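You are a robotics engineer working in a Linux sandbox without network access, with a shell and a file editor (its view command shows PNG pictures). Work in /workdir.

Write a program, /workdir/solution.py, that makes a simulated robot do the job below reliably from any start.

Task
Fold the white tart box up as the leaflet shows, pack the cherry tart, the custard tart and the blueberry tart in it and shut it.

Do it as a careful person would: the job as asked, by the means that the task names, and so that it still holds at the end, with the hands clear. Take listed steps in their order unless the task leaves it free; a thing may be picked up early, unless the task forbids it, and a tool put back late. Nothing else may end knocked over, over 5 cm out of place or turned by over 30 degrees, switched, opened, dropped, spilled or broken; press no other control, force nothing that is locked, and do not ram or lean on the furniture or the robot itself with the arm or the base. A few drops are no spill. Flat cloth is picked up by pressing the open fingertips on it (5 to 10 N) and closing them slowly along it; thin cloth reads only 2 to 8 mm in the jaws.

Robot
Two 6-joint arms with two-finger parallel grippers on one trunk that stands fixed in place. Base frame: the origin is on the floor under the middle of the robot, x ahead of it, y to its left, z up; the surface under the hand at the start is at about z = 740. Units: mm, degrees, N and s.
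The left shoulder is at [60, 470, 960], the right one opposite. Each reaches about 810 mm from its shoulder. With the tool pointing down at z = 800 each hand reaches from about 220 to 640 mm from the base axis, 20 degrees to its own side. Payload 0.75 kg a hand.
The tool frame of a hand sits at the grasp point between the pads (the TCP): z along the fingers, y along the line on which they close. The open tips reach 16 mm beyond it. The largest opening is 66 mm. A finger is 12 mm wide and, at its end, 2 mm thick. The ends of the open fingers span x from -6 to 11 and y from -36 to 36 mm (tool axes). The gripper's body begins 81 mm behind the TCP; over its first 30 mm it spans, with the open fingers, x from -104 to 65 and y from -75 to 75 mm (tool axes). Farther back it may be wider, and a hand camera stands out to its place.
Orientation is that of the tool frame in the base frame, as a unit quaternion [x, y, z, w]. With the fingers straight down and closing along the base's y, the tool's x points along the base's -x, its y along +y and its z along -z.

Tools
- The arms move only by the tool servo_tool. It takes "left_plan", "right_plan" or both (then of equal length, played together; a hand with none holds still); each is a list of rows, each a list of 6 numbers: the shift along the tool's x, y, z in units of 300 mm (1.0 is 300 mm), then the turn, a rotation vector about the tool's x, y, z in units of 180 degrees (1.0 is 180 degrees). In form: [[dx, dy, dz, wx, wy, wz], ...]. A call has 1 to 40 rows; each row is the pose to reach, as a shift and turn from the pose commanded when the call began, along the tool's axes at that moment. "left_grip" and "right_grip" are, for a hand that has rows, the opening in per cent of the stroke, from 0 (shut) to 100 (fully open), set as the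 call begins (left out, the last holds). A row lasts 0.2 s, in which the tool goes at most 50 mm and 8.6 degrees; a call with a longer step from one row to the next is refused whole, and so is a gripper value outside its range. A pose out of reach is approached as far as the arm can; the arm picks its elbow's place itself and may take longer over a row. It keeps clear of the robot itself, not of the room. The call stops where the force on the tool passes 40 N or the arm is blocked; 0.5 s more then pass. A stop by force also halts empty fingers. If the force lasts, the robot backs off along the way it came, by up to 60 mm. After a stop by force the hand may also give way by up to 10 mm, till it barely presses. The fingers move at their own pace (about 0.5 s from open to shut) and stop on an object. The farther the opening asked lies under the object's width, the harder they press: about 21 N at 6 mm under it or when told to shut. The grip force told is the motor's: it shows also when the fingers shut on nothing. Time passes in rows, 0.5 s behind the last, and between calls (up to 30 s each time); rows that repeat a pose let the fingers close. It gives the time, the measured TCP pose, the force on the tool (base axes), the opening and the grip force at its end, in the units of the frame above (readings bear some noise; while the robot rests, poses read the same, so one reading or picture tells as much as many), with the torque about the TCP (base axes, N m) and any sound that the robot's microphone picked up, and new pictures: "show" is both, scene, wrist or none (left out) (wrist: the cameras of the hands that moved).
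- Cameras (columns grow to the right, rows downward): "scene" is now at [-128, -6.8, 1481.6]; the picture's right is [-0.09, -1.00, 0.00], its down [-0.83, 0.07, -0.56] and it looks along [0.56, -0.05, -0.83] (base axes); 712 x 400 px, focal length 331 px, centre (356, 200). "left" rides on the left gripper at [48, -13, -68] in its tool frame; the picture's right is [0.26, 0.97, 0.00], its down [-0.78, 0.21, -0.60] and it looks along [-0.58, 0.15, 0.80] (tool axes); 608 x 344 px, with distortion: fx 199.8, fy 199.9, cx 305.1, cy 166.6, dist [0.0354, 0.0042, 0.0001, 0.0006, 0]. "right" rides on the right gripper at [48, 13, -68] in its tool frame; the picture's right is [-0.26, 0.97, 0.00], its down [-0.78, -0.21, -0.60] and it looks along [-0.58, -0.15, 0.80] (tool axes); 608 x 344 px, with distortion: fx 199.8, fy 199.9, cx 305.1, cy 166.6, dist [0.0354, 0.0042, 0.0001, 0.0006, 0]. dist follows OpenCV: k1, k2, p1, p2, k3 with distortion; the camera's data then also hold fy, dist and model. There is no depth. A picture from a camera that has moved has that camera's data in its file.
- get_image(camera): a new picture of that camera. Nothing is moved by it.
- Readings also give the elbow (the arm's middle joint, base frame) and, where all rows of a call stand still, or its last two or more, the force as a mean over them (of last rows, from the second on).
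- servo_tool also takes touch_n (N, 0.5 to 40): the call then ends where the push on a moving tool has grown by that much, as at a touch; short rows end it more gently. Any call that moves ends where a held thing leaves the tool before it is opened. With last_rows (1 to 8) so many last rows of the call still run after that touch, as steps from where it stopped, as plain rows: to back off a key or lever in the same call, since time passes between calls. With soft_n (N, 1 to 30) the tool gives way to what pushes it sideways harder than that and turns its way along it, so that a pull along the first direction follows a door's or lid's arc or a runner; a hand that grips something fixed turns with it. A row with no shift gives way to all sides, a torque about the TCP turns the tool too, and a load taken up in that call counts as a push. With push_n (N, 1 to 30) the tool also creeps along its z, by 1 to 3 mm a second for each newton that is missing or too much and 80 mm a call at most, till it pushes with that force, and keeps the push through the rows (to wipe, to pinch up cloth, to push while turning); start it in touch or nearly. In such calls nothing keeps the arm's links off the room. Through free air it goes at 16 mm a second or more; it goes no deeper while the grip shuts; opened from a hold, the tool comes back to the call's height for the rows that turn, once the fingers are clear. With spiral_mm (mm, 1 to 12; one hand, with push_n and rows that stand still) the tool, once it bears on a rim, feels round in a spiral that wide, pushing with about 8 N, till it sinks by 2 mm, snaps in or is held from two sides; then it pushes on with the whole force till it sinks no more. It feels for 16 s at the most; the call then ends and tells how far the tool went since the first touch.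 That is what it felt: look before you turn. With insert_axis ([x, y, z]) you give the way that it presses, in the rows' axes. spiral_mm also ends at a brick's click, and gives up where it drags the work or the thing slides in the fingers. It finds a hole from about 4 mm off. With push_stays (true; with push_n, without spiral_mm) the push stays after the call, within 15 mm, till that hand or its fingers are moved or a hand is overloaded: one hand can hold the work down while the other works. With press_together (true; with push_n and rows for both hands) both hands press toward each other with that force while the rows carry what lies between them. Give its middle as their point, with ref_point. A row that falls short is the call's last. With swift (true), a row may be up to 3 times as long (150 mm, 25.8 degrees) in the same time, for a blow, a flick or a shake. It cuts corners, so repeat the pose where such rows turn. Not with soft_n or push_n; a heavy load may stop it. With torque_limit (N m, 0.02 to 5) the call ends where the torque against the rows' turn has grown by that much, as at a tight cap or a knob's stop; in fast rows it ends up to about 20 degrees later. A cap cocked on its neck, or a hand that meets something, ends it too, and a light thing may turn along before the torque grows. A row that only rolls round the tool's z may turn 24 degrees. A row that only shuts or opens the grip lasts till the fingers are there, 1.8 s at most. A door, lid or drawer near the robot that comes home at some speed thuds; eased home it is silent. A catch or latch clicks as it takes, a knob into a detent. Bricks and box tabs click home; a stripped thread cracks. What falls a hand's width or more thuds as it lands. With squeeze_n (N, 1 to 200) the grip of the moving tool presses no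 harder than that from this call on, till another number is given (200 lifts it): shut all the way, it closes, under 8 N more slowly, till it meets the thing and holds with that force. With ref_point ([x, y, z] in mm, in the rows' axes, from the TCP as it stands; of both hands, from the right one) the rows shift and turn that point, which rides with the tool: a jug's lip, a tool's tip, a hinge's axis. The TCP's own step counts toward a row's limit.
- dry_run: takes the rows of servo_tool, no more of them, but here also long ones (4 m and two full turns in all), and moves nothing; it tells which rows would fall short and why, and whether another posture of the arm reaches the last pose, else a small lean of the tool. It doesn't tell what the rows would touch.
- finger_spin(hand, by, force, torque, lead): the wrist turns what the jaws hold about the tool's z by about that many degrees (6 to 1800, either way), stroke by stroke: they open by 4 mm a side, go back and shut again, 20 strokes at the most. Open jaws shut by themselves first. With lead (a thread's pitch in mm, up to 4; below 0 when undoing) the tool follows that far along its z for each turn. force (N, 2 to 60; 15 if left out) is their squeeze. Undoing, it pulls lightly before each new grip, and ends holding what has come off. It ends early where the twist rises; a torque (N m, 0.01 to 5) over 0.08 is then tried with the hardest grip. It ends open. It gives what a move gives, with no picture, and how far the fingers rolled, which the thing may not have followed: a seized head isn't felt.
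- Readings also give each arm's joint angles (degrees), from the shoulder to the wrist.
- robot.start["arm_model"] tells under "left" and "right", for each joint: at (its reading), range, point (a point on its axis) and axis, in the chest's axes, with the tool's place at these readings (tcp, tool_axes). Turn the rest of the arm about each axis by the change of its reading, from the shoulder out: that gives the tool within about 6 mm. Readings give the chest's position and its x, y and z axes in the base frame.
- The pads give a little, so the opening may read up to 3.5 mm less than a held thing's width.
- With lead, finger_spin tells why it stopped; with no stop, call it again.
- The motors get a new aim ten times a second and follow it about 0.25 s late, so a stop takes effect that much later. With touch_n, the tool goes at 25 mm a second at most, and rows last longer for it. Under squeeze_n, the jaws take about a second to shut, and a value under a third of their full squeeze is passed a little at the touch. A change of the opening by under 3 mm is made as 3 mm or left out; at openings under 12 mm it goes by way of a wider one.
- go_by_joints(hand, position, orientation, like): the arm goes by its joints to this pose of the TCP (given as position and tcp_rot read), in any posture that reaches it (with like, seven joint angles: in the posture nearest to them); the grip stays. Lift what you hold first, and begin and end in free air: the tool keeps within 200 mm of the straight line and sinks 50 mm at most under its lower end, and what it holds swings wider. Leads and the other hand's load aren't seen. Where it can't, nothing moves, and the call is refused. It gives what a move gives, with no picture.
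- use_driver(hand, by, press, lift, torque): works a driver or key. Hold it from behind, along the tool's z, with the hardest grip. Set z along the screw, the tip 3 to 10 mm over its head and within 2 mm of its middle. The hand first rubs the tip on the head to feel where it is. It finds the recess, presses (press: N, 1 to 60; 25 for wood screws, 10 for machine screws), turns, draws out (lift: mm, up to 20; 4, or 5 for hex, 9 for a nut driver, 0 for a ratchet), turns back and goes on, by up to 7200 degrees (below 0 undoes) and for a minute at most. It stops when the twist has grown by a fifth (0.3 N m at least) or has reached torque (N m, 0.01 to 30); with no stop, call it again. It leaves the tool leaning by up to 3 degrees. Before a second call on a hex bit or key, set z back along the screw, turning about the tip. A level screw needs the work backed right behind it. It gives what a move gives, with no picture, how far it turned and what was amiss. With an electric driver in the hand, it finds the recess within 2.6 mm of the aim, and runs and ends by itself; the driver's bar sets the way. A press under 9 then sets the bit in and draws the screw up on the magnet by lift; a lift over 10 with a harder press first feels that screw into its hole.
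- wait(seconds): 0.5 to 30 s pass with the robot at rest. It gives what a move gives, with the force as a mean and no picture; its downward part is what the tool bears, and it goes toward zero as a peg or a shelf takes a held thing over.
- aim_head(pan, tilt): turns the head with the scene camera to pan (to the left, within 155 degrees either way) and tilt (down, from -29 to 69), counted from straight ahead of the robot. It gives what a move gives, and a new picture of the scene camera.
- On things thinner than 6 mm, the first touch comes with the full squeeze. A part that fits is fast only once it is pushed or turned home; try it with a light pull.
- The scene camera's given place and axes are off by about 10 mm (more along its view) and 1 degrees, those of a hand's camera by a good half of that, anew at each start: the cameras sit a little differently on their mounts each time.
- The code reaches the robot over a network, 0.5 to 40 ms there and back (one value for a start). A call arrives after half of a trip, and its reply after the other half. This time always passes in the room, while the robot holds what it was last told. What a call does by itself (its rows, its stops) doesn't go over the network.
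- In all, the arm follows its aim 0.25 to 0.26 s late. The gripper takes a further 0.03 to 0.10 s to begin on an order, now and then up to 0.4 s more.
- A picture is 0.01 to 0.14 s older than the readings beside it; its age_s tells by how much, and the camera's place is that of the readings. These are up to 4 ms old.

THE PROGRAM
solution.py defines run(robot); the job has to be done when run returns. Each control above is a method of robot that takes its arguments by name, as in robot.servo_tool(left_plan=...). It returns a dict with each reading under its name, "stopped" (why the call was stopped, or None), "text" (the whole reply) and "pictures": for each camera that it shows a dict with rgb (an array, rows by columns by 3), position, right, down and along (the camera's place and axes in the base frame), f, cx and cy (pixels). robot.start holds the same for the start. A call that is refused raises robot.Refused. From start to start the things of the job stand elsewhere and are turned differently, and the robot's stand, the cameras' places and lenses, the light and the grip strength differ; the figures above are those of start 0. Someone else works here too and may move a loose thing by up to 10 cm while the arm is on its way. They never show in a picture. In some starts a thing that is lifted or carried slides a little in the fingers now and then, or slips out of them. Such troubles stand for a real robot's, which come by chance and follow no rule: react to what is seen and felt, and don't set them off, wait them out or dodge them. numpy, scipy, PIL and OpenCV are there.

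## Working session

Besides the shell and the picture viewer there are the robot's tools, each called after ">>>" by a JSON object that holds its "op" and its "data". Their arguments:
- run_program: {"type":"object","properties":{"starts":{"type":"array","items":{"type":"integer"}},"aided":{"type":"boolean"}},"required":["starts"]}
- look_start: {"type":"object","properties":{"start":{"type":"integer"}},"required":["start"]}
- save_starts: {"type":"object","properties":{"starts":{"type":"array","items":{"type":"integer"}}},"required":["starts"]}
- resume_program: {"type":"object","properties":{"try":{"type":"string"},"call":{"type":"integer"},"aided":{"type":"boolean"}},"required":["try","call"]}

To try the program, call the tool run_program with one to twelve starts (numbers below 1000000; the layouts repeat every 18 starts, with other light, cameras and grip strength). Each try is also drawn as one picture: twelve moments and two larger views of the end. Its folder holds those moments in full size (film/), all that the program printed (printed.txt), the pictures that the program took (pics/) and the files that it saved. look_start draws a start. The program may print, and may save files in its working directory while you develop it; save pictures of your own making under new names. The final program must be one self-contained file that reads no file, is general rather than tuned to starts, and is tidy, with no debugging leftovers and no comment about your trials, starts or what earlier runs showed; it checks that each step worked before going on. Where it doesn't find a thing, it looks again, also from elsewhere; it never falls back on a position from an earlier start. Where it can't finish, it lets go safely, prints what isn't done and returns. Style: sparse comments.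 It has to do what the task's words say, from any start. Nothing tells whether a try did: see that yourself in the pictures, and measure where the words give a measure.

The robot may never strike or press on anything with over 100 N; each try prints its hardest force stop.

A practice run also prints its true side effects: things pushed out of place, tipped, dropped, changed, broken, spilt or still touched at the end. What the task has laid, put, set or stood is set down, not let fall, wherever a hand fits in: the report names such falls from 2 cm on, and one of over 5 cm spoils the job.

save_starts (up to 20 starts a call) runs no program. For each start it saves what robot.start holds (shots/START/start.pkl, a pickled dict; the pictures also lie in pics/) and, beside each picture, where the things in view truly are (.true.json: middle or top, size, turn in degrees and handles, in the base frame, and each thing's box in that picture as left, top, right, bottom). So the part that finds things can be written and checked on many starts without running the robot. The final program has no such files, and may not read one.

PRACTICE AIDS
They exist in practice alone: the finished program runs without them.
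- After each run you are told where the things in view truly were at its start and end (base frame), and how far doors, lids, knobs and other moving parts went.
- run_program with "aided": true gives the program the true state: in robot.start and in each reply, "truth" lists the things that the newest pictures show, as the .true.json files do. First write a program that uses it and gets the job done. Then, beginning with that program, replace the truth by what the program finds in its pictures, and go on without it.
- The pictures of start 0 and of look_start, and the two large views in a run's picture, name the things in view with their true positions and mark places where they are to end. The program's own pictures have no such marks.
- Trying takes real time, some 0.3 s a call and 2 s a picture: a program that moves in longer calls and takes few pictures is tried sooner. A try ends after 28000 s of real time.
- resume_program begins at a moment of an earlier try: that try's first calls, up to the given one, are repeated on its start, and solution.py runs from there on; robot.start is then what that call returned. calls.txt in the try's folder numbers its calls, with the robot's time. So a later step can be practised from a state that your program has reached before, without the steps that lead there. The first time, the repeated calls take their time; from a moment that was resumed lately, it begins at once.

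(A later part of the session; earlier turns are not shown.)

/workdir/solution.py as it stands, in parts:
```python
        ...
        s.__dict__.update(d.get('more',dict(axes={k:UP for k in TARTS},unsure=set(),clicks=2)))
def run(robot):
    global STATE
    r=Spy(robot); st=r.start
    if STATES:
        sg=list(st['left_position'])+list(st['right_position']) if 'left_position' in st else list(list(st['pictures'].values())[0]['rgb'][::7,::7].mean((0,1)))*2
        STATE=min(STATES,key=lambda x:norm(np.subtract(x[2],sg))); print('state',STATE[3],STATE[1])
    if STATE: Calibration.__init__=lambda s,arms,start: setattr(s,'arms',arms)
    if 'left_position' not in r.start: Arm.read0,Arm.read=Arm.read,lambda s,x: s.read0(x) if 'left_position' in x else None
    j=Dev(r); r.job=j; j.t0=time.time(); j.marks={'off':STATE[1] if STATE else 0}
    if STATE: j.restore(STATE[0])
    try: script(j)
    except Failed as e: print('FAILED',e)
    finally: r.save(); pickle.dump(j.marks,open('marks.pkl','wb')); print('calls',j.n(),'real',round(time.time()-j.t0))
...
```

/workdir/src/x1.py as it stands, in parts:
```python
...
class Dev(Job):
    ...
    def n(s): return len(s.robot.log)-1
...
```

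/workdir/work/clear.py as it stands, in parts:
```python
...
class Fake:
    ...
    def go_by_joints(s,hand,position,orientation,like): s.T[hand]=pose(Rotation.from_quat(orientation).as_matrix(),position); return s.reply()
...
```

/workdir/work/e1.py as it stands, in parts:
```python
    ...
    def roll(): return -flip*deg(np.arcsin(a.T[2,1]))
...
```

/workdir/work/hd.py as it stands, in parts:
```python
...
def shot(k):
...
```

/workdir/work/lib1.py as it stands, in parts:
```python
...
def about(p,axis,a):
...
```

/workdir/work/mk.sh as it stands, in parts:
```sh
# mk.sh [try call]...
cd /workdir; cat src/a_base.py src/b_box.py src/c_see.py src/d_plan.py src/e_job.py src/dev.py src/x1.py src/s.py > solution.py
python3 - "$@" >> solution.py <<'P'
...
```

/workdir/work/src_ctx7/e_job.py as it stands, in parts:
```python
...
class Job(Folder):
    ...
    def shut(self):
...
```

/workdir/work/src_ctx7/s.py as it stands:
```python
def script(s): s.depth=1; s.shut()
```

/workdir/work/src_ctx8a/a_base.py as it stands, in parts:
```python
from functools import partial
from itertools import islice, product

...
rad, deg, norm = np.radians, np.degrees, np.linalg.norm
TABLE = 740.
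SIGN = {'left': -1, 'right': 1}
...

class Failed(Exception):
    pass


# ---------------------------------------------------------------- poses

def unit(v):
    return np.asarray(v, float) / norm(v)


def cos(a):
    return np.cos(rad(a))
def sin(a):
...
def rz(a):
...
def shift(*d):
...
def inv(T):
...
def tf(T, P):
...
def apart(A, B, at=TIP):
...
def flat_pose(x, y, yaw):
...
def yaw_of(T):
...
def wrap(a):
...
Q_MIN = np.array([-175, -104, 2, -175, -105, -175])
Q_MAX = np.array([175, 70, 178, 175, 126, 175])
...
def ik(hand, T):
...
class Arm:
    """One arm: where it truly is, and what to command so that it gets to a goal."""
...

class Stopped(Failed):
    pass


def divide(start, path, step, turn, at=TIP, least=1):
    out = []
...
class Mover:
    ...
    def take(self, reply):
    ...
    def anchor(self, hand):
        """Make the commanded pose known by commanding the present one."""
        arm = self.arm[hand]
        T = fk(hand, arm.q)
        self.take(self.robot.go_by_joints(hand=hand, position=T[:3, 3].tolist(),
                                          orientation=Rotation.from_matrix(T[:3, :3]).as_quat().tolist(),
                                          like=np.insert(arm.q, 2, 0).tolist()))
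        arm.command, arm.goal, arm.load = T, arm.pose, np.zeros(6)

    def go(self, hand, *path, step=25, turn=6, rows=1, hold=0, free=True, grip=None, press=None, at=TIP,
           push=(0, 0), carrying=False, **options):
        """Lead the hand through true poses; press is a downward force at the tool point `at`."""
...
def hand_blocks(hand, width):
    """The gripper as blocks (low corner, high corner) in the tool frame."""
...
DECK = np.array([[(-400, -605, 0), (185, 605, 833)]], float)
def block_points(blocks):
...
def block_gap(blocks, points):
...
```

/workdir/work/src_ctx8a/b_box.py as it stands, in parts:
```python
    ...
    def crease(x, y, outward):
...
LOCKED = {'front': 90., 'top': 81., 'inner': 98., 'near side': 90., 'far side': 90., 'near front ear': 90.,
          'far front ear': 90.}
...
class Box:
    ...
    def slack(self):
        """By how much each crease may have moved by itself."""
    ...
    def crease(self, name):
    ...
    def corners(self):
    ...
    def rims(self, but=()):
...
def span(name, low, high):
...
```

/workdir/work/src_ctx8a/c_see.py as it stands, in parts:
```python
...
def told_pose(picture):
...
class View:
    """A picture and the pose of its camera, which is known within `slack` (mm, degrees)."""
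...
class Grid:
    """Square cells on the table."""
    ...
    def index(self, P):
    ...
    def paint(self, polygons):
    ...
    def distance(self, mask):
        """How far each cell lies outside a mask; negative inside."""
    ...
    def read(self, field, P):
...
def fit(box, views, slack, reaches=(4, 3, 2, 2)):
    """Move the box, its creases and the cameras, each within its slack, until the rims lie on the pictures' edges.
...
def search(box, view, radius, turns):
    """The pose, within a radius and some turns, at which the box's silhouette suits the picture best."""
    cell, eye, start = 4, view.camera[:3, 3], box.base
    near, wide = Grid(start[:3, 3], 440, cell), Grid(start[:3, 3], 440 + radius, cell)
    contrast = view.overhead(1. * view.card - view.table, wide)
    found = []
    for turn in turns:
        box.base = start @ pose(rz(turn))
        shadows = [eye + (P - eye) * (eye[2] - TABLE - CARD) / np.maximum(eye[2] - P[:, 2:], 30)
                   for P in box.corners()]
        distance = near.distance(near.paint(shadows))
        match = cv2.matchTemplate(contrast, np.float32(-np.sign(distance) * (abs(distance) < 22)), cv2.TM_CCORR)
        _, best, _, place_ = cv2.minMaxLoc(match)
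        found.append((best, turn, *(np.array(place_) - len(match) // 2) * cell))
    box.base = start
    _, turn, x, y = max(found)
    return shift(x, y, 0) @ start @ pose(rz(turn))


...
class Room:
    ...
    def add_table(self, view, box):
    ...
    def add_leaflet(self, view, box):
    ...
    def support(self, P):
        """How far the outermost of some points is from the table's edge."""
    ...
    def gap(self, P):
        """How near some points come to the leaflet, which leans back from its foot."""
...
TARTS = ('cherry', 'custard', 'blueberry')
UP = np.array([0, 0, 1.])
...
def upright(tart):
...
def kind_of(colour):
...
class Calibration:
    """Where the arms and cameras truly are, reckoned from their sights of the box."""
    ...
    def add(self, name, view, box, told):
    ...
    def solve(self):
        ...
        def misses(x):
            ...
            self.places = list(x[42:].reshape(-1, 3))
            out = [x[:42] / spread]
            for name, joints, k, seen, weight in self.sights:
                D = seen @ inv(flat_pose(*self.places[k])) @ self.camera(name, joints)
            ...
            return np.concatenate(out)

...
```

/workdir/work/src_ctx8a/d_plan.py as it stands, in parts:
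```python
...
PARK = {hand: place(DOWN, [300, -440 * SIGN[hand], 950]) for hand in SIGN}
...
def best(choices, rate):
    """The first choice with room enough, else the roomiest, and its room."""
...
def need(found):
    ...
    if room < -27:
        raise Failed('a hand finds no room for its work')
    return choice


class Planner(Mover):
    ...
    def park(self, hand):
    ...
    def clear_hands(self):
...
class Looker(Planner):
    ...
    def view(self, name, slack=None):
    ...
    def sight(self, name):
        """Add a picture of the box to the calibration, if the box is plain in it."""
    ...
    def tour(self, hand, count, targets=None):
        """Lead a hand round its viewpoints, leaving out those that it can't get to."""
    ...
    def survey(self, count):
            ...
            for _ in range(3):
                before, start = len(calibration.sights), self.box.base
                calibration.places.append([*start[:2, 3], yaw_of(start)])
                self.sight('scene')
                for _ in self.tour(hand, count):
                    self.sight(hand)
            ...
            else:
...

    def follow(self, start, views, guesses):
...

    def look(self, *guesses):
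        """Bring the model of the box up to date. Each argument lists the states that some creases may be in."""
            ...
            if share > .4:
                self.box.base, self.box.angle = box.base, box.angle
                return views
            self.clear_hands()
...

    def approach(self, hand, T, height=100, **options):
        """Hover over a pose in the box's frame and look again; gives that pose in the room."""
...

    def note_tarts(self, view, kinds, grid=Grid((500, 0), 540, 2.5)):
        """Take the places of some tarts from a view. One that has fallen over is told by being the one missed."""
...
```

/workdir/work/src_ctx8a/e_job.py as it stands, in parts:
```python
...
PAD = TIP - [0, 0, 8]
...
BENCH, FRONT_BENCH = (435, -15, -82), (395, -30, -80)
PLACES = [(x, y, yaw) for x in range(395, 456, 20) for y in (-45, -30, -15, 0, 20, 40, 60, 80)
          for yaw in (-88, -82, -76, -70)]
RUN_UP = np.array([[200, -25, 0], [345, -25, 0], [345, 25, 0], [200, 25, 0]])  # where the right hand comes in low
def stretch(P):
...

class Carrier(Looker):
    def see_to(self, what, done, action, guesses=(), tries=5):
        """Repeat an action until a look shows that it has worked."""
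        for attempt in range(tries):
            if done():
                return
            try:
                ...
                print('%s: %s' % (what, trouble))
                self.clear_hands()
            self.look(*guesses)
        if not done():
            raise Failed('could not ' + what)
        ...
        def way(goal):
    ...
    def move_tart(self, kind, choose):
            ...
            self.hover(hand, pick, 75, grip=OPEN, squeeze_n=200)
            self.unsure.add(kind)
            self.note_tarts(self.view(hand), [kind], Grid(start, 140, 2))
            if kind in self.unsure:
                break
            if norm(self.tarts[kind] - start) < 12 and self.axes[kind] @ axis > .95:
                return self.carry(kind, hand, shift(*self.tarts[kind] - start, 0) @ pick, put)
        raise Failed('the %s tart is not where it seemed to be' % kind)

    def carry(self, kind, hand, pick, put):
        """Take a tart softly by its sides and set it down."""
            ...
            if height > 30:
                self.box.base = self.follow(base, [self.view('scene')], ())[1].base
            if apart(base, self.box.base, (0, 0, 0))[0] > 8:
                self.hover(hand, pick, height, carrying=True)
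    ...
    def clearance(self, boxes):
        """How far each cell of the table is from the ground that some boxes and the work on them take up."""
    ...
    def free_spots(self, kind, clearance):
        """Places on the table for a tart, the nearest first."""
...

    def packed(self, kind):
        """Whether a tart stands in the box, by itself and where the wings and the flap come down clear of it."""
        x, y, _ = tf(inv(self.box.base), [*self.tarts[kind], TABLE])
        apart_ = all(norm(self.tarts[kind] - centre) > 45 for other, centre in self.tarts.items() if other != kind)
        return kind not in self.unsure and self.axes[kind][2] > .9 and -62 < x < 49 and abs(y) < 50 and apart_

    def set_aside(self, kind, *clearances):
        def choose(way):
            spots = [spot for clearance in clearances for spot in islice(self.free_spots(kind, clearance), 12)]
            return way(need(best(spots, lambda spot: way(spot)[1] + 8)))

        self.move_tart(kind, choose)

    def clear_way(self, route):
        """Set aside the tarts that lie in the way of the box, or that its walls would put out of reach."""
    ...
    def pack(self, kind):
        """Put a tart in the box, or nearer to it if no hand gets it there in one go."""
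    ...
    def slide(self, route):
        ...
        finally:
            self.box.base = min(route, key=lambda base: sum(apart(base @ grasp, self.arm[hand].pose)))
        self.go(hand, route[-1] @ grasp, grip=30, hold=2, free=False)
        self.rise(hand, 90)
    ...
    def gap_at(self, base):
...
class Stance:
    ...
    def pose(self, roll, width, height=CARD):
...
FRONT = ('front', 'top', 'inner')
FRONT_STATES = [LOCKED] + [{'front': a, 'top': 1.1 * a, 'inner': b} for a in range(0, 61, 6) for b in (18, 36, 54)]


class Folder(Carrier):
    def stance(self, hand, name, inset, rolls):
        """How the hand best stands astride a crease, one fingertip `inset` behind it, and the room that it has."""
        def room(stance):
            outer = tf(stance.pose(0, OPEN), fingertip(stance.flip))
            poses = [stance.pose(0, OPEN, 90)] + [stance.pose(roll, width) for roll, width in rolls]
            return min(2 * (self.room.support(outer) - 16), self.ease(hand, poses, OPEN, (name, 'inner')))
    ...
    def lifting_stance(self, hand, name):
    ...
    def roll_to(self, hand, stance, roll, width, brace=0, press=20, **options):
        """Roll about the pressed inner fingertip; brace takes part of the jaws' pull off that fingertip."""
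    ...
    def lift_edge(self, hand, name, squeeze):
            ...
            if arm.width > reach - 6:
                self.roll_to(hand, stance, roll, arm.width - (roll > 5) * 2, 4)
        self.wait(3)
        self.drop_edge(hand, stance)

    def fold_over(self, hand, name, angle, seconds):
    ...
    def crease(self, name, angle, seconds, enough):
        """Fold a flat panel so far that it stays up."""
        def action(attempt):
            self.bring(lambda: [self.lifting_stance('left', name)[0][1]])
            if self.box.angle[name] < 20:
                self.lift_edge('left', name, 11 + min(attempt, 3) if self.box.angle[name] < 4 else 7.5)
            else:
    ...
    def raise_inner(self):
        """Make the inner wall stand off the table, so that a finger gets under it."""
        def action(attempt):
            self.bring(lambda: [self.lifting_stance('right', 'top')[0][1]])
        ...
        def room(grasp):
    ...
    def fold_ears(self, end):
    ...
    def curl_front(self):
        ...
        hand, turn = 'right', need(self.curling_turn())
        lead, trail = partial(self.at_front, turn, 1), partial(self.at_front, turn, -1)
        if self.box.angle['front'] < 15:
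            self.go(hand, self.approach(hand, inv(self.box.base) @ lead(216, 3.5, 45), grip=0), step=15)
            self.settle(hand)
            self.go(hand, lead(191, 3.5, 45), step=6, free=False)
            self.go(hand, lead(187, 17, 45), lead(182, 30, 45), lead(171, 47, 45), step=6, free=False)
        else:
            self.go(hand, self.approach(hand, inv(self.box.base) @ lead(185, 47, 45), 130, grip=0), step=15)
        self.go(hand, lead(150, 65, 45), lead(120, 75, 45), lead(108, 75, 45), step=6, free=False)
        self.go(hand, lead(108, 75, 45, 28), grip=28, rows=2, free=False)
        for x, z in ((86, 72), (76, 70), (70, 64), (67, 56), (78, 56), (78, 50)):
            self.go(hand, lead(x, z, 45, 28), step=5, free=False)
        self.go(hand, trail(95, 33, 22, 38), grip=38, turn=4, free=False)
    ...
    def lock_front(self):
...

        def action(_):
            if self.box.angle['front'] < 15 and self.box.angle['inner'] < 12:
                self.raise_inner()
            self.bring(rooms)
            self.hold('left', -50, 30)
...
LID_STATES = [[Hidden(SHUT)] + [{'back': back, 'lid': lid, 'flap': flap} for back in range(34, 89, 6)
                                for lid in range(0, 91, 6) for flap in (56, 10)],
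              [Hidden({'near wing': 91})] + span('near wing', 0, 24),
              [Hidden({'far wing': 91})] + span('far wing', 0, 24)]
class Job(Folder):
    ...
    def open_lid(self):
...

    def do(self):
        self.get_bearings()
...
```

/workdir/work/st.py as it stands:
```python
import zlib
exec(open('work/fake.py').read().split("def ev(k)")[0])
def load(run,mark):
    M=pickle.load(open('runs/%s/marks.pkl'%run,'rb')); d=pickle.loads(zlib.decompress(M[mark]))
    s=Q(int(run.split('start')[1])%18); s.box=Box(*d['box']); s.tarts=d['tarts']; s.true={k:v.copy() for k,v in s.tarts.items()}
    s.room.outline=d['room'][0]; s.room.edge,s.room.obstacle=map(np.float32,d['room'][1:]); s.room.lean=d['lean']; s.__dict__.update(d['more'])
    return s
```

```bash
cd /workdir; cp -r src work/src_ctx9a; python3 - <<'E'
import re
def sub(f,a,b,n=1):
    s=open(f).read(); assert s.count(a)>=1,(f,a); assert n!=1 or s.count(a)==1,(f,a,s.count(a)); open(f,'w').write(s.replace(a,b))
A,C,D,E='src/a_base.py','src/c_see.py','src/d_plan.py','src/e_job.py'
# anchor survives a refusal
sub(A,'''        self.take(self.robot.go_by_joints(hand=hand, position=T[:3, 3].tolist(),
                                          orientation=Rotation.from_matrix(T[:3, :3]).as_quat().tolist(),
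                                          like=np.insert(arm.q, 2, 0).tolist()))
''','''        with suppress(self.robot.Refused):
            self.take(self.robot.go_by_joints(hand=hand, position=T[:3, 3].tolist(),
                                              orientation=Rotation.from_matrix(T[:3, :3]).as_quat().tolist(),
                                              like=np.insert(arm.q, 2, 0).tolist()))
''')
sub(A,'from functools import partial\n','from contextlib import suppress\nfrom functools import partial\n')
sub(C,'''        _, best, _, place_ = cv2.minMaxLoc(match)
        found.append((best, turn, *(np.array(place_) - len(match) // 2) * cell))''','''        _, score, _, index = cv2.minMaxLoc(match)
        found.append((score, turn, *(np.array(index) - len(match) // 2) * cell))''')
sub(C,"            out = [x[:42] / spread]\n","            out = [x[:42] / spread, (x - start)[42:] / 1e3]\n")
sub(D,'''                before, start = len(calibration.sights), self.box.base
                calibration.places.append([*start[:2, 3], yaw_of(start)])
                self.sight('scene')
''','''                before = len(calibration.sights)
                calibration.places.append([*self.box.base[:2, 3], yaw_of(self.box.base)])
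                self.sight('scene')
                calibration.solve()
                start = self.box.base = flat_pose(*calibration.places[-1])
''')
sub(D,'''                self.box.base, self.box.angle = box.base, box.angle
                return views''','''                self.box.angle = box.angle
                self.box_at(box.base)
                return views''')
sub(D,'''    def look(self, *guesses):''','''    def packed(self, kind):
        """Whether a tart stands in the box, by itself and where the wings and the flap come down clear of it."""
        x, y, _ = tf(inv(self.box.base), [*self.tarts[kind], TABLE])
        free = all(norm(self.tarts[kind] - centre) > 45 for other, centre in self.tarts.items() if other != kind)
        standing = kind not in self.unsure and self.axes[kind][2] > .9
        return self.box.angle['back'] > 25 and standing and free and -62 < x < 49 and abs(y) < 50

    def box_at(self, base):
        """Take a new place of the box; what is packed in it goes along."""
        move = base @ inv(self.box.base)
        self.tarts.update({kind: tf(move, [*self.tarts[kind], TABLE])[:2] for kind in filter(self.packed, self.tarts)})
        self.box.base = base

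    def look(self, *guesses):''')
s=open(D).read()
i=s.index('    def note_tarts(')
s=s[:i]+'''    def note_tarts(self, camera, kinds, grid=Grid((500, 0), 540, 2.5)):
        """Take the places of some tarts from a picture. One that has fallen over shows no filling, so it is told
        by being the one that is missed, and only from nearby."""
        def allowed(spot):
            return (self.room.support(spot) > -45 and self.room.gap([*spot, TABLE]) > 0
                    and all(norm(spot - centre) > 30 for kind, centre in self.tarts.items() if kind not in kinds))

        found, fallen = {}, []
        for clear, tart, colour in find_tarts(self.view(camera), grid, allowed):
            if upright(tart) and clear > .2:
                found.setdefault(kind_of(colour), tart)
            elif clear > .3 and camera != 'scene':
                fallen.append(tart)
        for kind in self.unsure & set(self.tarts) - set(found):
            found.update((kind, tart) for tart in fallen[::-1] if norm(tart[:2, 3] - self.tarts[kind]) < 250)
        for kind in set(kinds) & set(found):
            if kind in self.unsure or norm(found[kind][:2, 3] - self.tarts[kind]) > 12:
                self.tarts[kind], self.axes[kind] = found[kind][:2, 3], found[kind][:3, 2]
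                self.unsure = self.unsure - {kind}

    def check_tart(self, hand, kind):
        """Look at a tart from the hand that is above it."""
        self.unsure.add(kind)
        self.note_tarts(hand, [kind], Grid(self.tarts[kind], 140, 2))

    def find_tarts(self):
        """Look where the tarts are, and search from nearer for those whose place is in doubt."""
        self.clear_hands()
        self.note_tarts('scene', TARTS)
        last = [[*self.tarts[kind], TABLE] for kind in self.unsure if kind in self.tarts]
        anywhere = [[x, y, TABLE] for x in (350, 550) for y in (-300, 0, 300)]
        for (count, targets), hand in product(((2, last), (6, anywhere)), SIGN):
            if self.unsure:
                for _ in self.tour(hand, count, targets):
                    self.note_tarts(hand, self.unsure)
                    if not self.unsure:
                        break
                self.park(hand)
        if self.unsure:
            raise Failed('the %s tart is not found' % ' and the '.join(self.unsure))
'''
open(D,'w').write(s)
sub(E,'''            self.unsure.add(kind)
            self.note_tarts(self.view(hand), [kind], Grid(start, 140, 2))
            if kind in self.unsure:
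                break
            if norm(self.tarts[kind] - start) < 12 and self.axes[kind] @ axis > .95:
                return self.carry(kind, hand, shift(*self.tarts[kind] - start, 0) @ pick, put)
''','''            self.check_tart(hand, kind)
            if kind in self.unsure or self.packed(kind):
                break
            if norm(self.tarts[kind] - start) < 14 and self.axes[kind] @ axis > .95:
                self.carry(kind, hand, shift(*self.tarts[kind] - start, 0) @ pick, put)
                return self.check_tart(hand, kind)
''')
sub(E,"                self.box.base = self.follow(base, [self.view('scene')], ())[1].base\n","                self.box_at(self.follow(base, [self.view('scene')], ())[1].base)\n")
sub(E,"            self.box.base = min(route, key=lambda base: sum(apart(base @ grasp, self.arm[hand].pose)))\n","            self.box_at(min(route, key=lambda base: sum(apart(base @ grasp, self.arm[hand].pose))))\n")
s=open(E).read(); i=s.index('    def packed('); j=s.index('    def set_aside('); open(E,'w').write(s[:i]+s[j:])
# inner wall: judged by the jaws
sub(E,'''                self.roll_to(hand, stance, roll, arm.width - (roll > 5) * 2, 4)
''','''                self.roll_to(hand, stance, roll, arm.width - (roll > 5) * 2, 4)
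                if arm.width > reach - 6 and roll > 25:
                    self.lifted.add(name)
''')
sub(E,'''        """Make the inner wall stand off the table, so that a finger gets under it."""
''','''        """Make the inner wall stand off the table, so that a finger gets under it. The pictures may show too
        little of this, so it also counts that the jaws have held its edge on the way up."""
''')
sub(E,'''        self.clear_hands()
        self.see_to('raise the inner wall', lambda: raised() > 14, action, [span('inner', 0, 40)], 7)
''','''        self.lifted.discard('top')
        self.clear_hands()
        self.see_to('raise the inner wall', lambda: raised() > 10 or 'top' in self.lifted, action,
                    [span('inner', 0, 40)], 7)
''')
sub(E,'''class Folder(Carrier):
''','''class Folder(Carrier):
    def __init__(self, robot):
        super().__init__(robot)
        self.lifted = set()

''')
sub(E,'''            self.go(hand, lead(191, 3.5, 45), step=6, free=False)
            self.go(hand, lead(187, 17, 45), lead(182, 30, 45), lead(171, 47, 45), step=6, free=False)
        else:
            self.go(hand, self.approach(hand, inv(self.box.base) @ lead(185, 47, 45), 130, grip=0), step=15)
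        self.go(hand, lead(150, 65, 45), lead(120, 75, 45), lead(108, 75, 45), step=6, free=False)
        self.go(hand, lead(108, 75, 45, 28), grip=28, rows=2, free=False)
        for x, z in ((86, 72), (76, 70), (70, 64), (67, 56), (78, 56), (78, 50)):
''','''            stroke((191, 3.5))
            stroke((187, 17), (180, 32), (167, 48))
        else:
            self.approach(hand, inv(self.box.base) @ lead(200, 20, 45), 130, grip=0)
            stroke((200, 20))
        stroke((165, 4), (143, 3))
        stroke((140, 14), (133, 28), (122, 40), (110, 48), (100, 51))
        for x, z, width in ((103, 56, 12), (101, 53, 28)):
            self.go(hand, trail(x, z, 45, width), grip=width, rows=2, free=False)
        for x, z in ((76, 70), (70, 64), (67, 56), (78, 56), (78, 50)):
''')
sub(E,'''partial(self.at_front, turn, -1)
''','''partial(self.at_front, turn, -1)
        stroke = lambda *path: self.go(hand, *[lead(x, z, 45) for x, z in path], step=6, free=False)
''')
sub(E,'''        def action(_):
            if self.box.angle['front'] < 15 and self.box.angle['inner'] < 12:
                self.raise_inner()
''','''        def action(attempt):
            if attempt > 1:
                self.raise_inner()
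''')
sub(E,'''FRONT_STATES = [LOCKED] + [{'front': a, 'top': 1.1 * a, 'inner': b} for a in range(0, 61, 6) for b in (18, 36, 54)]''',
'''FRONT_STATES = [LOCKED] + [{'front': a, 'top': share * a, 'inner': b}
                           for a in range(0, 61, 6) for share in (0, .55, 1.1) for b in (18, 36, 54)]''')
E
echo "def script(s): s.do()" > src/s.py
grep -n "note_tarts" -r src work/fake.py
```

```text
src/d_plan.py:286:    def note_tarts(self, camera, kinds, grid=Grid((500, 0), 540, 2.5)):
src/d_plan.py:309:        self.note_tarts(hand, [kind], Grid(self.tarts[kind], 140, 2))
src/d_plan.py:314:        self.note_tarts('scene', TARTS)
src/d_plan.py:320:                    self.note_tarts(hand, self.unsure)
work/fake.py:18:    def note_tarts(s,v,kinds,*a):
```

```bash
cd /workdir; cat > work/fake.py <<'E'
import sys,types,io,contextlib
exec(open('work/hd.py').read())
for f in ('d_plan','e_job'): exec(compile(open('/workdir/src/%s.py'%f).read(),'/workdir/src/%s.py'%f,'exec'))
class Q(Job):
    # seed 0: exact; seeds 1..99: creep and vision noise; from 100: layout shaken too
    def __init__(s,k,seed=0):
        Mover.__init__=lambda s,r: None; Calibration.__init__=lambda *a: None
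        s.arm={h:Arm(h) for h in SIGN}; s.clicks=0; super().__init__(types.SimpleNamespace(start=None))
        st,b,T=shot(k); s.box=b; s.out=[]; s.worst={}; s.what='start'; s.rng=np.random.default_rng(seed*100+k); s.seed=seed; s.n=0
        for h,a in s.arm.items(): a.goal=PARK[h]; a.width=66; a.grip_force=0; a.q=ik(h,a.goal)
        p=st['pictures']['scene']; v=View(p,told_pose(p),(15,1.5)); fit(Box(b.base),[v],np.r_[[.001]*3,b.slack()],(12,8,4,3,2))
        if PARKED.get(k): v=View(*PARKED[k],(1,1))
        d=shift(*s.noise(4,2),0); v.camera=d@v.camera; b.base=d@b.base
        s.room.add_table(v,b); s.room.add_leaflet(v,b)
        s.true={n:np.array(T[n+' tart']['centre'][:2])+d[:2,3] for n in TARTS}
        if seed>=100:
            for _ in range(200):
                B=shift(*s.noise(30,2),0)@b.base@pose(rz(s.noise(7,1)[0])); c={n:x+s.noise(35,2) for n,x in s.true.items()}; cl=s.clearance([Box(B)]); P=np.array(list(c.values()))
                if s.gap_at(B)>-10 and s.room.support(Box(B).rims())>-5 and s.room.grid.read(cl,P).min()>35 and s.room.support(P)>35 and stretch(P).max()<690 and P[:,0].min()>260 and s.room.gap(np.c_[P,[TABLE]*3])>50 and min(norm(P-np.roll(P,1,0),axis=1))>65:
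                    b.base=B; s.true=c; break
        s.out.append('[%.0f %.0f %.0f]'%(*b.base[:2,3],yaw_of(b.base))+' '.join('%s(%.0f,%.0f)'%(n[:2],*x) for n,x in s.true.items())+' |')
    def noise(s,sd,n): return s.rng.normal(0,sd*(s.seed>0),n)
    def creep(s,sd=4): s.box.base=shift(*s.noise(sd,2),0)@s.box.base@pose(rz(s.noise(.6,1)[0]))
    def wait(s,t): pass
    def anchor(s,h): pass
    def get_bearings(s): s.find_tarts()
    def survey(s,n): s.clear_hands()
    def view(s,n): pass
    def look(s,*a): pass
    def follow(s,b,*a): return 1,s.box
    def peek(s,*a): pass
    def note_tarts(s,v,kinds,*a):
        for k in kinds: s.tarts[k]=s.true[k].copy(); s.axes[k]=UP; s.unsure=s.unsure-{k}
    def settle(s,*a): pass
    def insist(s,*a,**k): pass
    def box_at(s,b):
        inn=[k for k in s.tarts if s.packed(k)]; super().box_at(b); s.true.update({k:s.tarts[k].copy() for k in inn})
    def carry(s,kind,hand,pick,put):
        s.n+=1; s.out.append('%s:%s(%.0f,%.0f)%d/%d'%(kind[:2],hand[0],*tf(put,PAD)[:2],*[round(deg(np.arccos(-T[2,2]))) for T in (pick,put)])); super().carry(kind,hand,pick,put); s.true[kind]=tf(put,PAD)[:2]+s.noise(2.5,2)
    def moved(s,r,t): s.box_at(r[-1]); s.creep(2); s.out.append('%s[%.0f %.0f %.0f g%.0f]'%(t,*r[-1][:2,3],yaw_of(r[-1]),min(s.gap_at(b) for b in r)+18))
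    def slide(s,r): super().slide(r); s.moved(r,'')
    def drag(s,r): super().drag(r); s.moved(r,'drag')
    def see_to(s,what,*a,**k): s.what=what; s.out.append(''.join(w[0] for w in what.split()[2:]).upper()); super().see_to(what,*a,**k)
    def lift_edge(s,h,n,q): super().lift_edge(h,n,q); s.box.angle.update({'inner':18} if n=='top' else {n:28}); s.creep()
    def fold_over(s,h,n,a,t): super().fold_over(h,n,a,t); s.box.angle[n]=(90+s.noise(2,1)[0]) if a>130 else 60; s.creep(2)
    def twist_ear(s,h,n): super().twist_ear(h,n); s.box.angle[n]=87; s.creep(2)
    def lift_lid(s): super().lift_lid(); s.box.angle['back']=18; s.creep(1)
    def curl_front(s): super().curl_front(); s.clicks=2; s.creep(2)
    def pack_tarts(s): s.what='pack'; s.out.append('P'); super().pack_tarts()
    def go(s,h,*path,grip=None,press=None,squeeze_n=None,**k):
        a=s.arm[h]
        if grip is not None: a.width=45 if squeeze_n==3 else grip
        if press is not None: a.press=press
        for T in divide(a.goal,path,30,10):
            q=ik(h,T)
            if q is None: raise Failed('REACH')
            P=tf(T,block_points(hand_blocks(h,a.width)))
            for t,m in (('j',min((q-Q_MIN).min(),(Q_MAX-q).min(),q[4]-8,q[2]-20)-3),('deck',block_gap(DECK,P)-12),('leaf',s.room.gap(P)-10)):
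                if m<s.worst.get((s.what,t),0): s.worst[s.what,t]=m
        a.goal=T; a.q=q
PARKED={}
def ev(a):
    t=time.time(); s=Q(*a); f=io.StringIO(); bad=''
    with contextlib.redirect_stdout(f):
        try: s.do()
        except Failed as e: bad='FAILED %s'%e
    msgs=f.getvalue().split('\n')[:-1]; w={'%s %s'%k:round(v) for k,v in s.worst.items() if v<-2}
    return a,bad,s.n,'%d:%d t%.0f '%(*a,time.time()-t)+' '.join(s.out)[:700]+' '+bad+('\n      '+str(w) if w else '')+''.join('\n      %dx %s'%(msgs.count(m),m) for m in dict.fromkeys(msgs)),len(msgs)
if __name__=='__main__':
    import multiprocessing as mp
    # fake.py seeds layouts [-v]
    seeds=eval('[%s]'%sys.argv[1]) if len(sys.argv)>1 else [0]; ks=eval('[%s]'%sys.argv[2]) if len(sys.argv)>2 else range(18); R=[]
    for r in mp.Pool(2).imap(ev,[(k,sd) for sd in seeds for k in ks]):
        R.append(r)
        if r[1] or r[4] or '-v' in sys.argv: print(r[3],flush=True)
    print('failed',[r[0] for r in R if r[1]],'of',len(R),'carries',np.mean([r[2] for r in R]))
E
time OMP_NUM_THREADS=1 python3 work/fake.py 1,2 '*range(18)'
```

```text
16:1 t85 [361 350 -20]ch(475,130) cu(559,-8) bl(365,55) | FS cu:r(590,-175)33/33 bl:l(610,200)8/8 ch:l(600,140)24/24 [435 40 -70 g32] NS IW FAILED could not raise the inner wall
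      63x set the custard tart aside: a hand finds no room for its work
      7x raise the inner wall: the tarts are in the way
failed [(16, 1)] of 36 carries 5.111111111111111
real	5m17.172s
user	9m13.427s
sys	0m0.552s
```

```bash
cd /workdir; grep -n "def clearance" -A 130 src/e_job.py | sed -n 1,60p; grep -n "def route" -A 48 src/e_job.py
```

```text
120:    def clearance(self, boxes):
121-        """How far each cell of the table is from the ground that some boxes and the work on them take up."""
122-        grid = self.room.grid
123-        return grid.distance(grid.paint(sum([box.corners() + [tf(box.base, RUN_UP)] * int(box.angle['near front ear'] > 78 > box.angle['front'])
124-                                             for box in boxes], [])))
125-
126-    def free_spots(self, kind, clearance):
127-        """Places on the table for a tart, the nearest first."""
128-        grid, start = self.room.grid, self.tarts[kind]
129-        free = ((clearance > 48) & (self.room.edge > 38) & (self.room.obstacle > 65) & (stretch(grid.points) < 655)
130-                & (grid.points[..., 0] > 285) & (grid.points[..., 1] < 330))
131-        for other in set(self.tarts) - {kind}:
132-            free &= norm(grid.points - self.tarts[other], axis=2) > 63
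133-        spots = grid.points[free]
134-        while len(spots):
135-            spot = spots[(norm(spots - start, axis=1) + 2 * np.maximum(stretch(spots) - 600, 0)).argmin()]
136-            spots = spots[norm(spots - spot, axis=1) > 25]
137-            yield spot
138-
139-    def set_aside(self, kind, *clearances):
140-        def choose(way):
141-            spots = [spot for clearance in clearances for spot in islice(self.free_spots(kind, clearance), 12)]
142-            return way(need(best(spots, lambda spot: way(spot)[1] + 8)))
143-
144-        self.move_tart(kind, choose)
145-
146-    def clear_way(self, route):
147-        """Set aside the tarts that lie in the way of the box, or that its walls would put out of reach."""
148-        boxes = [Box(base, self.box.angle) for base in route]
149-        now = self.clearance(boxes)
150-        sides_up = {'far side': 90, 'far front ear': -36, 'far back ear': -36, 'near side': 90}
151-        later = [Box(flat_pose(*BENCH), sides_up), Box(flat_pose(*FRONT_BENCH), {**sides_up, 'near front ear': 90})]
152-        early = self.box.angle['far side'] > 70 > self.box.angle['near side']
153-        remote = [kind for kind, centre in self.tarts.items() if early and stretch(centre) > 662]
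154-        for _ in range(9):
155-            blocking = [kind for kind, centre in self.tarts.items()
156-                        if (self.room.grid.read(now, centre) < 38 or self.axes[kind][2] < .9) and not self.packed(kind)]
157-            if not blocking + remote:
158-                return
159-            kind = min(blocking, key=lambda kind: self.tarts[kind][1]) if blocking else remote[0]
160-            remote = [other for other in remote if other != kind]
161-            self.clear_hands()
162-            try:
163-                self.set_aside(kind, self.clearance(boxes + later), now)
164-            except Failed as trouble:
165-                print('set the %s tart aside: %s' % (kind, trouble))
166-            self.find_tarts()
167-        raise Failed('the tarts are in the way')
168-
169-    def pack(self, kind):
170-        """Put a tart in the box, or nearer to it if no hand gets it there in one go."""
171-        def choose(way):
172-            others = [centre for other, centre in self.tarts.items() if other != kind]
173-            goal = best(tf(self.box.base, SPOTS)[:, :2], lambda spot: norm(others - spot, axis=1).min() - 58)[0]
174-            found = way(goal)
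175-            if found[1] < -20:
176-                spots = sorted(self.free_spots(kind, self.clearance([self.box])), key=lambda spot: norm(spot - goal))
177-                relay, room = best(spots[:25], lambda spot: min(way(spot)[1] + 12, self.ways(kind, spot)(goal)[1] + 18))
178-                return way(relay) if room > found[1] + 18 else found
179-            return found
235:    def route(self, goal):
236-        """Poses of the box on its way to a goal, near the robot and clear of the leaflet."""
237-        start = self.box.base
238-        turn = wrap(yaw_of(goal) - yaw_of(start))
239-        routes = [[flat_pose(*(start + (goal - start) * t)[:2, 3] - [dip * sin(180 * t), 0], yaw_of(start) + turn * t ** power)
240-                   for t in np.linspace(0, 1, 17)] for dip in abs(turn) * np.array([1.4, .7, 0]) for power in (.6, 1, 2, 4)]
241-        return best(routes, lambda route: min(min(self.gap_at(base), self.room.support(base[:2, 3]) - 55,
242-                                                  base[0, 3] - min(335, start[0, 3])) for base in route[2:]))[0]
243-
244-    def gap_at(self, base):
245-        return self.room.gap(Box(base, self.box.angle).rims()) - 18
246-
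247-    def room_at(self, base, rooms):
248-        """The least of the rooms that a step would have with the box elsewhere, and no tart or other hand about."""
249-        box, least = self.box, self.room.support(base[:2, 3]) - 50
250-        self.box, self.alone = Box(base, box.angle), True
251-        for room in rooms():
252-            least = min(least, room)
253-            if least < -40:
254-                break
255-        self.box, self.alone = box, False
256-        return least
257-
258-    def bring(self, rooms, bench=BENCH):
259-        """Get the box to where a step has room, and the tarts out of its way."""
260-        for _ in range(4):
261-            start, flat = self.box.base, self.box.angle['far side'] < 70
262-            here = self.room_at(start, rooms)
263-            if here > -8:
264-                break
265-            self.find_tarts()
266-            if flat:
267-                shifts = [(x, y) for x in range(-120, 121, 20) for y in range(-160, 161, 20)]
268-                places = [shift(*d, 0) @ start for d in sorted(shifts, key=norm)]
269-            else:
270-                places = [flat_pose(*p) for p in sorted(PLACES, key=lambda p: norm(np.subtract(p, bench) * [1, 1, 3]))]
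271-            goal, there = best([base for base in places if self.gap_at(base) > 0], lambda base: self.room_at(base, rooms) - 4)
272-            if there < here + 2:
273-                break
274-            route = self.route(goal)
275-            self.clear_way(route)
276-            self.drag(route) if flat else self.slide(route)
277-            self.look()
278-        self.clear_way([self.box.base])
279-
280-
281-# ---------------------------------------------------------------- folding
282-
283-def fingertip(side, width=OPEN):
```

```bash
cd /workdir; cat > work/ed.py <<'E'
A,B,C,D,E=['/workdir/src/%s.py'%f for f in ('a_base','b_box','c_see','d_plan','e_job')]
def sub(f,a,b):
    s=open(f).read(); assert s.count(a)==1,(f,a,s.count(a)); open(f,'w').write(s.replace(a,b))
def between(f,a,b,new):
    s=open(f).read(); assert s.count(a)==1,(f,a,s.count(a)); i=s.index(a); j=s.index(b,i+len(a)) if b else len(s); open(f,'w').write(s[:i]+new+s[j:])
E
python3 - <<'P'
exec(open('work/ed.py').read())
sub(A,'''class Stopped(Failed):
    pass


''','')
sub(A,'''class Failed(Exception):
    pass
''','''class Failed(Exception):
    pass


class Stopped(Failed):
    pass


class NoRoom(Failed):
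    pass
''')
sub(D,"        raise Failed('a hand finds no room for its work')","        raise NoRoom('a hand finds no room for its work')")
sub(E,'''class Carrier(Looker):
''','''class Carrier(Looker):
    def __init__(self, robot):
        super().__init__(robot)
        self.stuck = set()  # tarts that no hand can set aside for now

''')
between(E,'    def clearance(','    def free_spots(','''    def clearance(self, boxes, passing=()):
        """How far each cell of the table is from the ground that some boxes and the work on them take up."""
        ground = [outline for box in [*boxes, *passing] for outline in box.corners()]
        ground += [tf(box.base, RUN_UP) for box in boxes if box.angle['near front ear'] > 78 > box.angle['front']]
        return self.room.grid.distance(self.room.grid.paint(ground))

    def stuck_gap(self, *ground):
        return min([self.room.grid.read(self.clearance(*ground), self.tarts[kind])[0] - 37 for kind in self.stuck],
                   default=99)

''')
between(E,'    def clear_way(','    def pack(','''    def clear_way(self, route):
        """Set aside the tarts that lie in the way of the box, or that its walls would put out of reach."""
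        def in_the_way(kind):
            near = self.room.grid.read(now, self.tarts[kind]) < (29 if kind in self.stuck else 38)
            return (near or self.axes[kind][2] < .9) and not self.packed(kind)

        boxes = [Box(base, self.box.angle) for base in route]
        now = self.clearance(boxes[-1:], boxes)
        early = self.box.angle['far side'] > 70 > self.box.angle['near side']
        remote = {kind for kind, centre in self.tarts.items() if early and stretch(centre) > 662}
        for _ in range(9):
            blocking = list(filter(in_the_way, self.tarts))
            if not (blocking or remote):
                return
            kind = min(blocking or remote, key=lambda kind: self.tarts[kind][1])
            remote.discard(kind)
            self.clear_hands()
            try:
                self.set_aside(kind, self.clearance(boxes[-1:] + LATER, boxes), now)
            except Failed as trouble:
                print('set the %s tart aside: %s' % (kind, trouble))
                if blocking and isinstance(trouble, NoRoom):
                    self.stuck.add(kind)
                    break
            self.find_tarts()
        raise Failed('the tarts are in the way')

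''')
sub(E,'''PLACES = [(x''','''SIDES_UP = {'far side': 90, 'far front ear': -36, 'far back ear': -36, 'near side': 90}
LATER = [Box(flat_pose(*BENCH), SIDES_UP), Box(flat_pose(*FRONT_BENCH), {**SIDES_UP, 'near front ear': 90})]
PLACES = [(x''')
between(E,'    def route(','''

# ---------------------------------------------------------------- folding''','''    def route(self, goal):
        """Poses of the box on its way to a goal, near the robot and clear of the leaflet."""
        def at(t, dip, power):
            x, y, _ = (start + (goal - start) * t)[:3, 3]
            return flat_pose(x - dip * sin(180 * t), y, yaw_of(start) + turn * t ** power)

        def room(route):
            rooms = [min(self.gap_at(base), self.room.support(base[:2, 3]) - 55, base[0, 3] - min(335, start[0, 3]))
                     for base in route[2:]]
            return min(*rooms, 3 * self.stuck_gap([], [Box(base, self.box.angle) for base in route]) + 12)

        start = self.box.base
        turn = wrap(yaw_of(goal) - yaw_of(start))
        dips = [1.4 * abs(turn), .7 * abs(turn), 0, 40]
        return best([[at(t, dip, power) for t in np.linspace(0, 1, 17)] for dip in dips for power in (.6, 1, 2, 4)],
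                    room)[0]

    def gap_at(self, base):
        return self.room.gap(Box(base, self.box.angle).rims()) - 18

    def room_at(self, base, rooms):
        """The least of the rooms that a step would have with the box elsewhere, and no tart or other hand about."""
        box = self.box
        self.box, self.alone = Box(base, box.angle), True
        least, rooms = min(self.room.support(base[:2, 3]) - 50, self.stuck_gap([self.box])), rooms()
        for room in rooms if least > -40 else ():
            least = min(least, room)
            if least < -40:
                break
        self.box, self.alone = box, False
        return least

    def better_place(self, rooms, bench):
        """Where a step has more room than it has now, if it needs more."""
        start = self.box.base
        here = self.room_at(start, rooms)
        if here > -8:
            return None
        if self.box.angle['far side'] < 70:
            shifts = [(x, y) for x in range(-120, 121, 20) for y in range(-160, 161, 20)]
            places = [shift(*d, 0) @ start for d in sorted(shifts, key=norm)]
        else:
            places = [flat_pose(*p) for p in sorted(PLACES, key=lambda p: norm(np.subtract(p, bench) * [1, 1, 3]))]
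        goal, there = best([base for base in places if self.gap_at(base) > 0],
                           lambda base: self.room_at(base, rooms) - 4)
        return goal if there > here + 2 else None

    def bring(self, rooms, bench=BENCH):
        """Get the box to where a step has room, and the tarts out of its way."""
        self.stuck = set()
        for attempt in range(7):
            goal = self.better_place(rooms, bench) if attempt < 6 else None
            try:
                if goal is None:
                    return self.clear_way([self.box.base])
                self.find_tarts()
                route = self.route(goal)
                self.clear_way(route)
                self.drag(route) if self.box.angle['far side'] < 70 else self.slide(route)
            except Failed as trouble:
                print('make room: %s' % trouble)
                self.clear_hands()
            self.look()
        raise Failed('no room can be made for the next step')
''')
P
sed -i 's/self.box.base = r\[-1\]/self.box_at(r[-1])/' work/fake.py
(time OMP_NUM_THREADS=1 python3 work/fake.py '1,2,3,4,5,6' '15,16,17') 2>&1 | cut -c1-600
```

```text
16:1 t39 [361 350 -20]ch(475,130) cu(559,-8) bl(365,55) | FS cu:r(590,-175)33/33 bl:l(610,200)8/8 ch:l(600,140)24/24 [435 40 -70 g32] NS IW [395 -15 -70 g113] FFE NFE FW [435 0 -82 g109] TH FBE [435 -15 -76 g107] NBE FW NW F BW P ch:l(413,2)16/16 cu:r(429,-66)8/8 bl:l(474,-23)33/33 L 
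      {'fold the near wing deck': -2}
      1x set the custard tart aside: a hand finds no room for its work
      1x make room: the tarts are in the way
16:4 t28 [363 346 -20]ch(478,126) cu(562,-12) bl(368,51) | FS cu:r(590,-175)33/33 bl:l(605,205)8/8 ch:l(600,145)16/16 [435 40 -70 g31] NS IW cu:r(625,-145)24/24 [415 -30 -70 g114] FFE [395 -15 -82 g139] NFE FW [435 0 -82 g108] TH FBE NBE FW NW F BW P ch:l(390,31)16/8 cu:r(401,-38)24/16 bl:l(449,2)16/16 L 
      1x raise the inner wall: a hand finds no room for its work
16:6 t38 [364 343 -20]ch(479,123) cu(563,-15) bl(369,48) | FS cu:r(590,-175)33/33 bl:l(600,175)16/16 ch:l(610,235)8/8 [435 40 -70 g30] NS IW [395 -15 -70 g108] FFE NFE FW [435 0 -82 g104] TH FBE NBE FW NW F BW [435 -15 -82 g129] P ch:l(405,17)8/8 cu:r(414,-53)8/8 bl:l(464,-14)24/24 L 
      1x set the custard tart aside: a hand finds no room for its work
      1x make room: the tarts are in the way
failed [] of 18 carries 6.5

real	7m8.759s
user	12m56.512s
sys	0m0.385s
```

```bash
cd /workdir; python3 - <<'P'
exec(open('work/ed.py').read())
sub(E,'''        least, rooms = min(self.room.support(base[:2, 3]) - 50, self.stuck_gap([self.box])), rooms()
        for room in rooms if least > -40 else ():
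''','''        least = min(self.room.support(base[:2, 3]) - 50, self.stuck_gap([self.box]))
        for room in rooms():
''')
between(E,'    def do(self):',None,'''    def fold_box(self):
        self.get_bearings()
        self.crease('far side', 154, 5, 84)
        self.bring(lambda: (self.lifting_stance(*work)[0][1] for work in (('right', 'top'), ('left', 'near side'))))
        self.survey(6)
        self.crease('near side', 154, 5, 84)
        self.raise_inner()
        self.fold_ears('front')
        self.lock_front()
        self.fold_ears('back')
        for wing in ('far wing', 'near wing'):
            self.crease(wing, 154, 5, 88)
        self.crease('flap', 120, 0, 50)
        self.open_lid()

    def shut_box(self):
        self.see_to('shut the lid', self.is_shut, self.close_lid, LID_STATES, 4)

    def do(self):
        stages = {'fold the box': self.fold_box, 'pack the tarts': self.pack_tarts, 'shut the box': self.shut_box}
        for i, stage in enumerate(stages.values()):
            try:
                stage()
            except (Failed, self.robot.Refused) as trouble:
                print('Not done: %s (%s).' % (', '.join(list(stages)[i:]), trouble))
                with suppress(Failed, self.robot.Refused):
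                    self.clear_hands()
                return
        print('The box is folded, packed and shut.')
        if self.clicks < 2:
            print('Not sure: the tabs of the inner wall were not heard to click home.')
''')
open('src/f_run.py','w').write('''

def run(robot):
    Job(robot).do()
''')
s=open('work/fake.py').read()
s=s.replace("types.SimpleNamespace(start=None))","types.SimpleNamespace(start=None)); s.robot=types.SimpleNamespace(Refused=KeyboardInterrupt)")
s=s.replace("""        try: s.do()
        except Failed as e: bad='FAILED %s'%e
    msgs=f.getvalue().split('\\n')[:-1];""","""        s.do()
    msgs=f.getvalue().split('\\n')[:-1]; bad=''.join(m for m in msgs if 'Not done' in m); msgs=[m for m in msgs if not m.startswith(('Not done','The box is'))];""")
s=s.replace("mp.Pool(2)","mp.Pool(int(__import__('os').environ.get('NP',2)))")
open('work/fake.py','w').write(s)
P
cat > work/final.sh <<'E'
cd /workdir; cat src/a_base.py src/b_box.py src/c_see.py src/d_plan.py src/e_job.py src/f_run.py > solution.py; python3 -m py_compile solution.py
E
OMP_NUM_THREADS=1 python3 work/fake.py 0 '1,7' -v | cut -c1-400; bash work/mk.sh; cp -r src work/src_ctx9b; (NP=1 OMP_NUM_THREADS=1 nohup nice -n 19 python3 work/fake.py '100,101,102,103' '*range(18)' > work/fake100.txt 2>&1 &)
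```

```text
1:0 t5 [388 39 -96]ch(397,-339) cu(274,-266) bl(498,-368) | FS NS IW FFE NFE FW TH FBE NBE FW NW F BW P ch:r(366,80)24/24 cu:r(358,10)8/8 bl:r(415,36)16/16 L 
7:0 t8 [409 273 -46]ch(339,-10) cu(513,-42) bl(605,80) | FS cu:r(595,-210)16/16 ch:r(545,-255)8/8 bl:l(630,230)33/33 [435 0 -76 g31] NS IW FFE [395 -30 -82 g103] NFE FW TH FBE NBE FW NW [435 -15 -82 g96] F BW [435 0 -76 g116] P ch:r(401,31)16/16 cu:r(418,-37)8/8 bl:l(462,7)24/24 L 
failed [] of 2 carries 4.5
```

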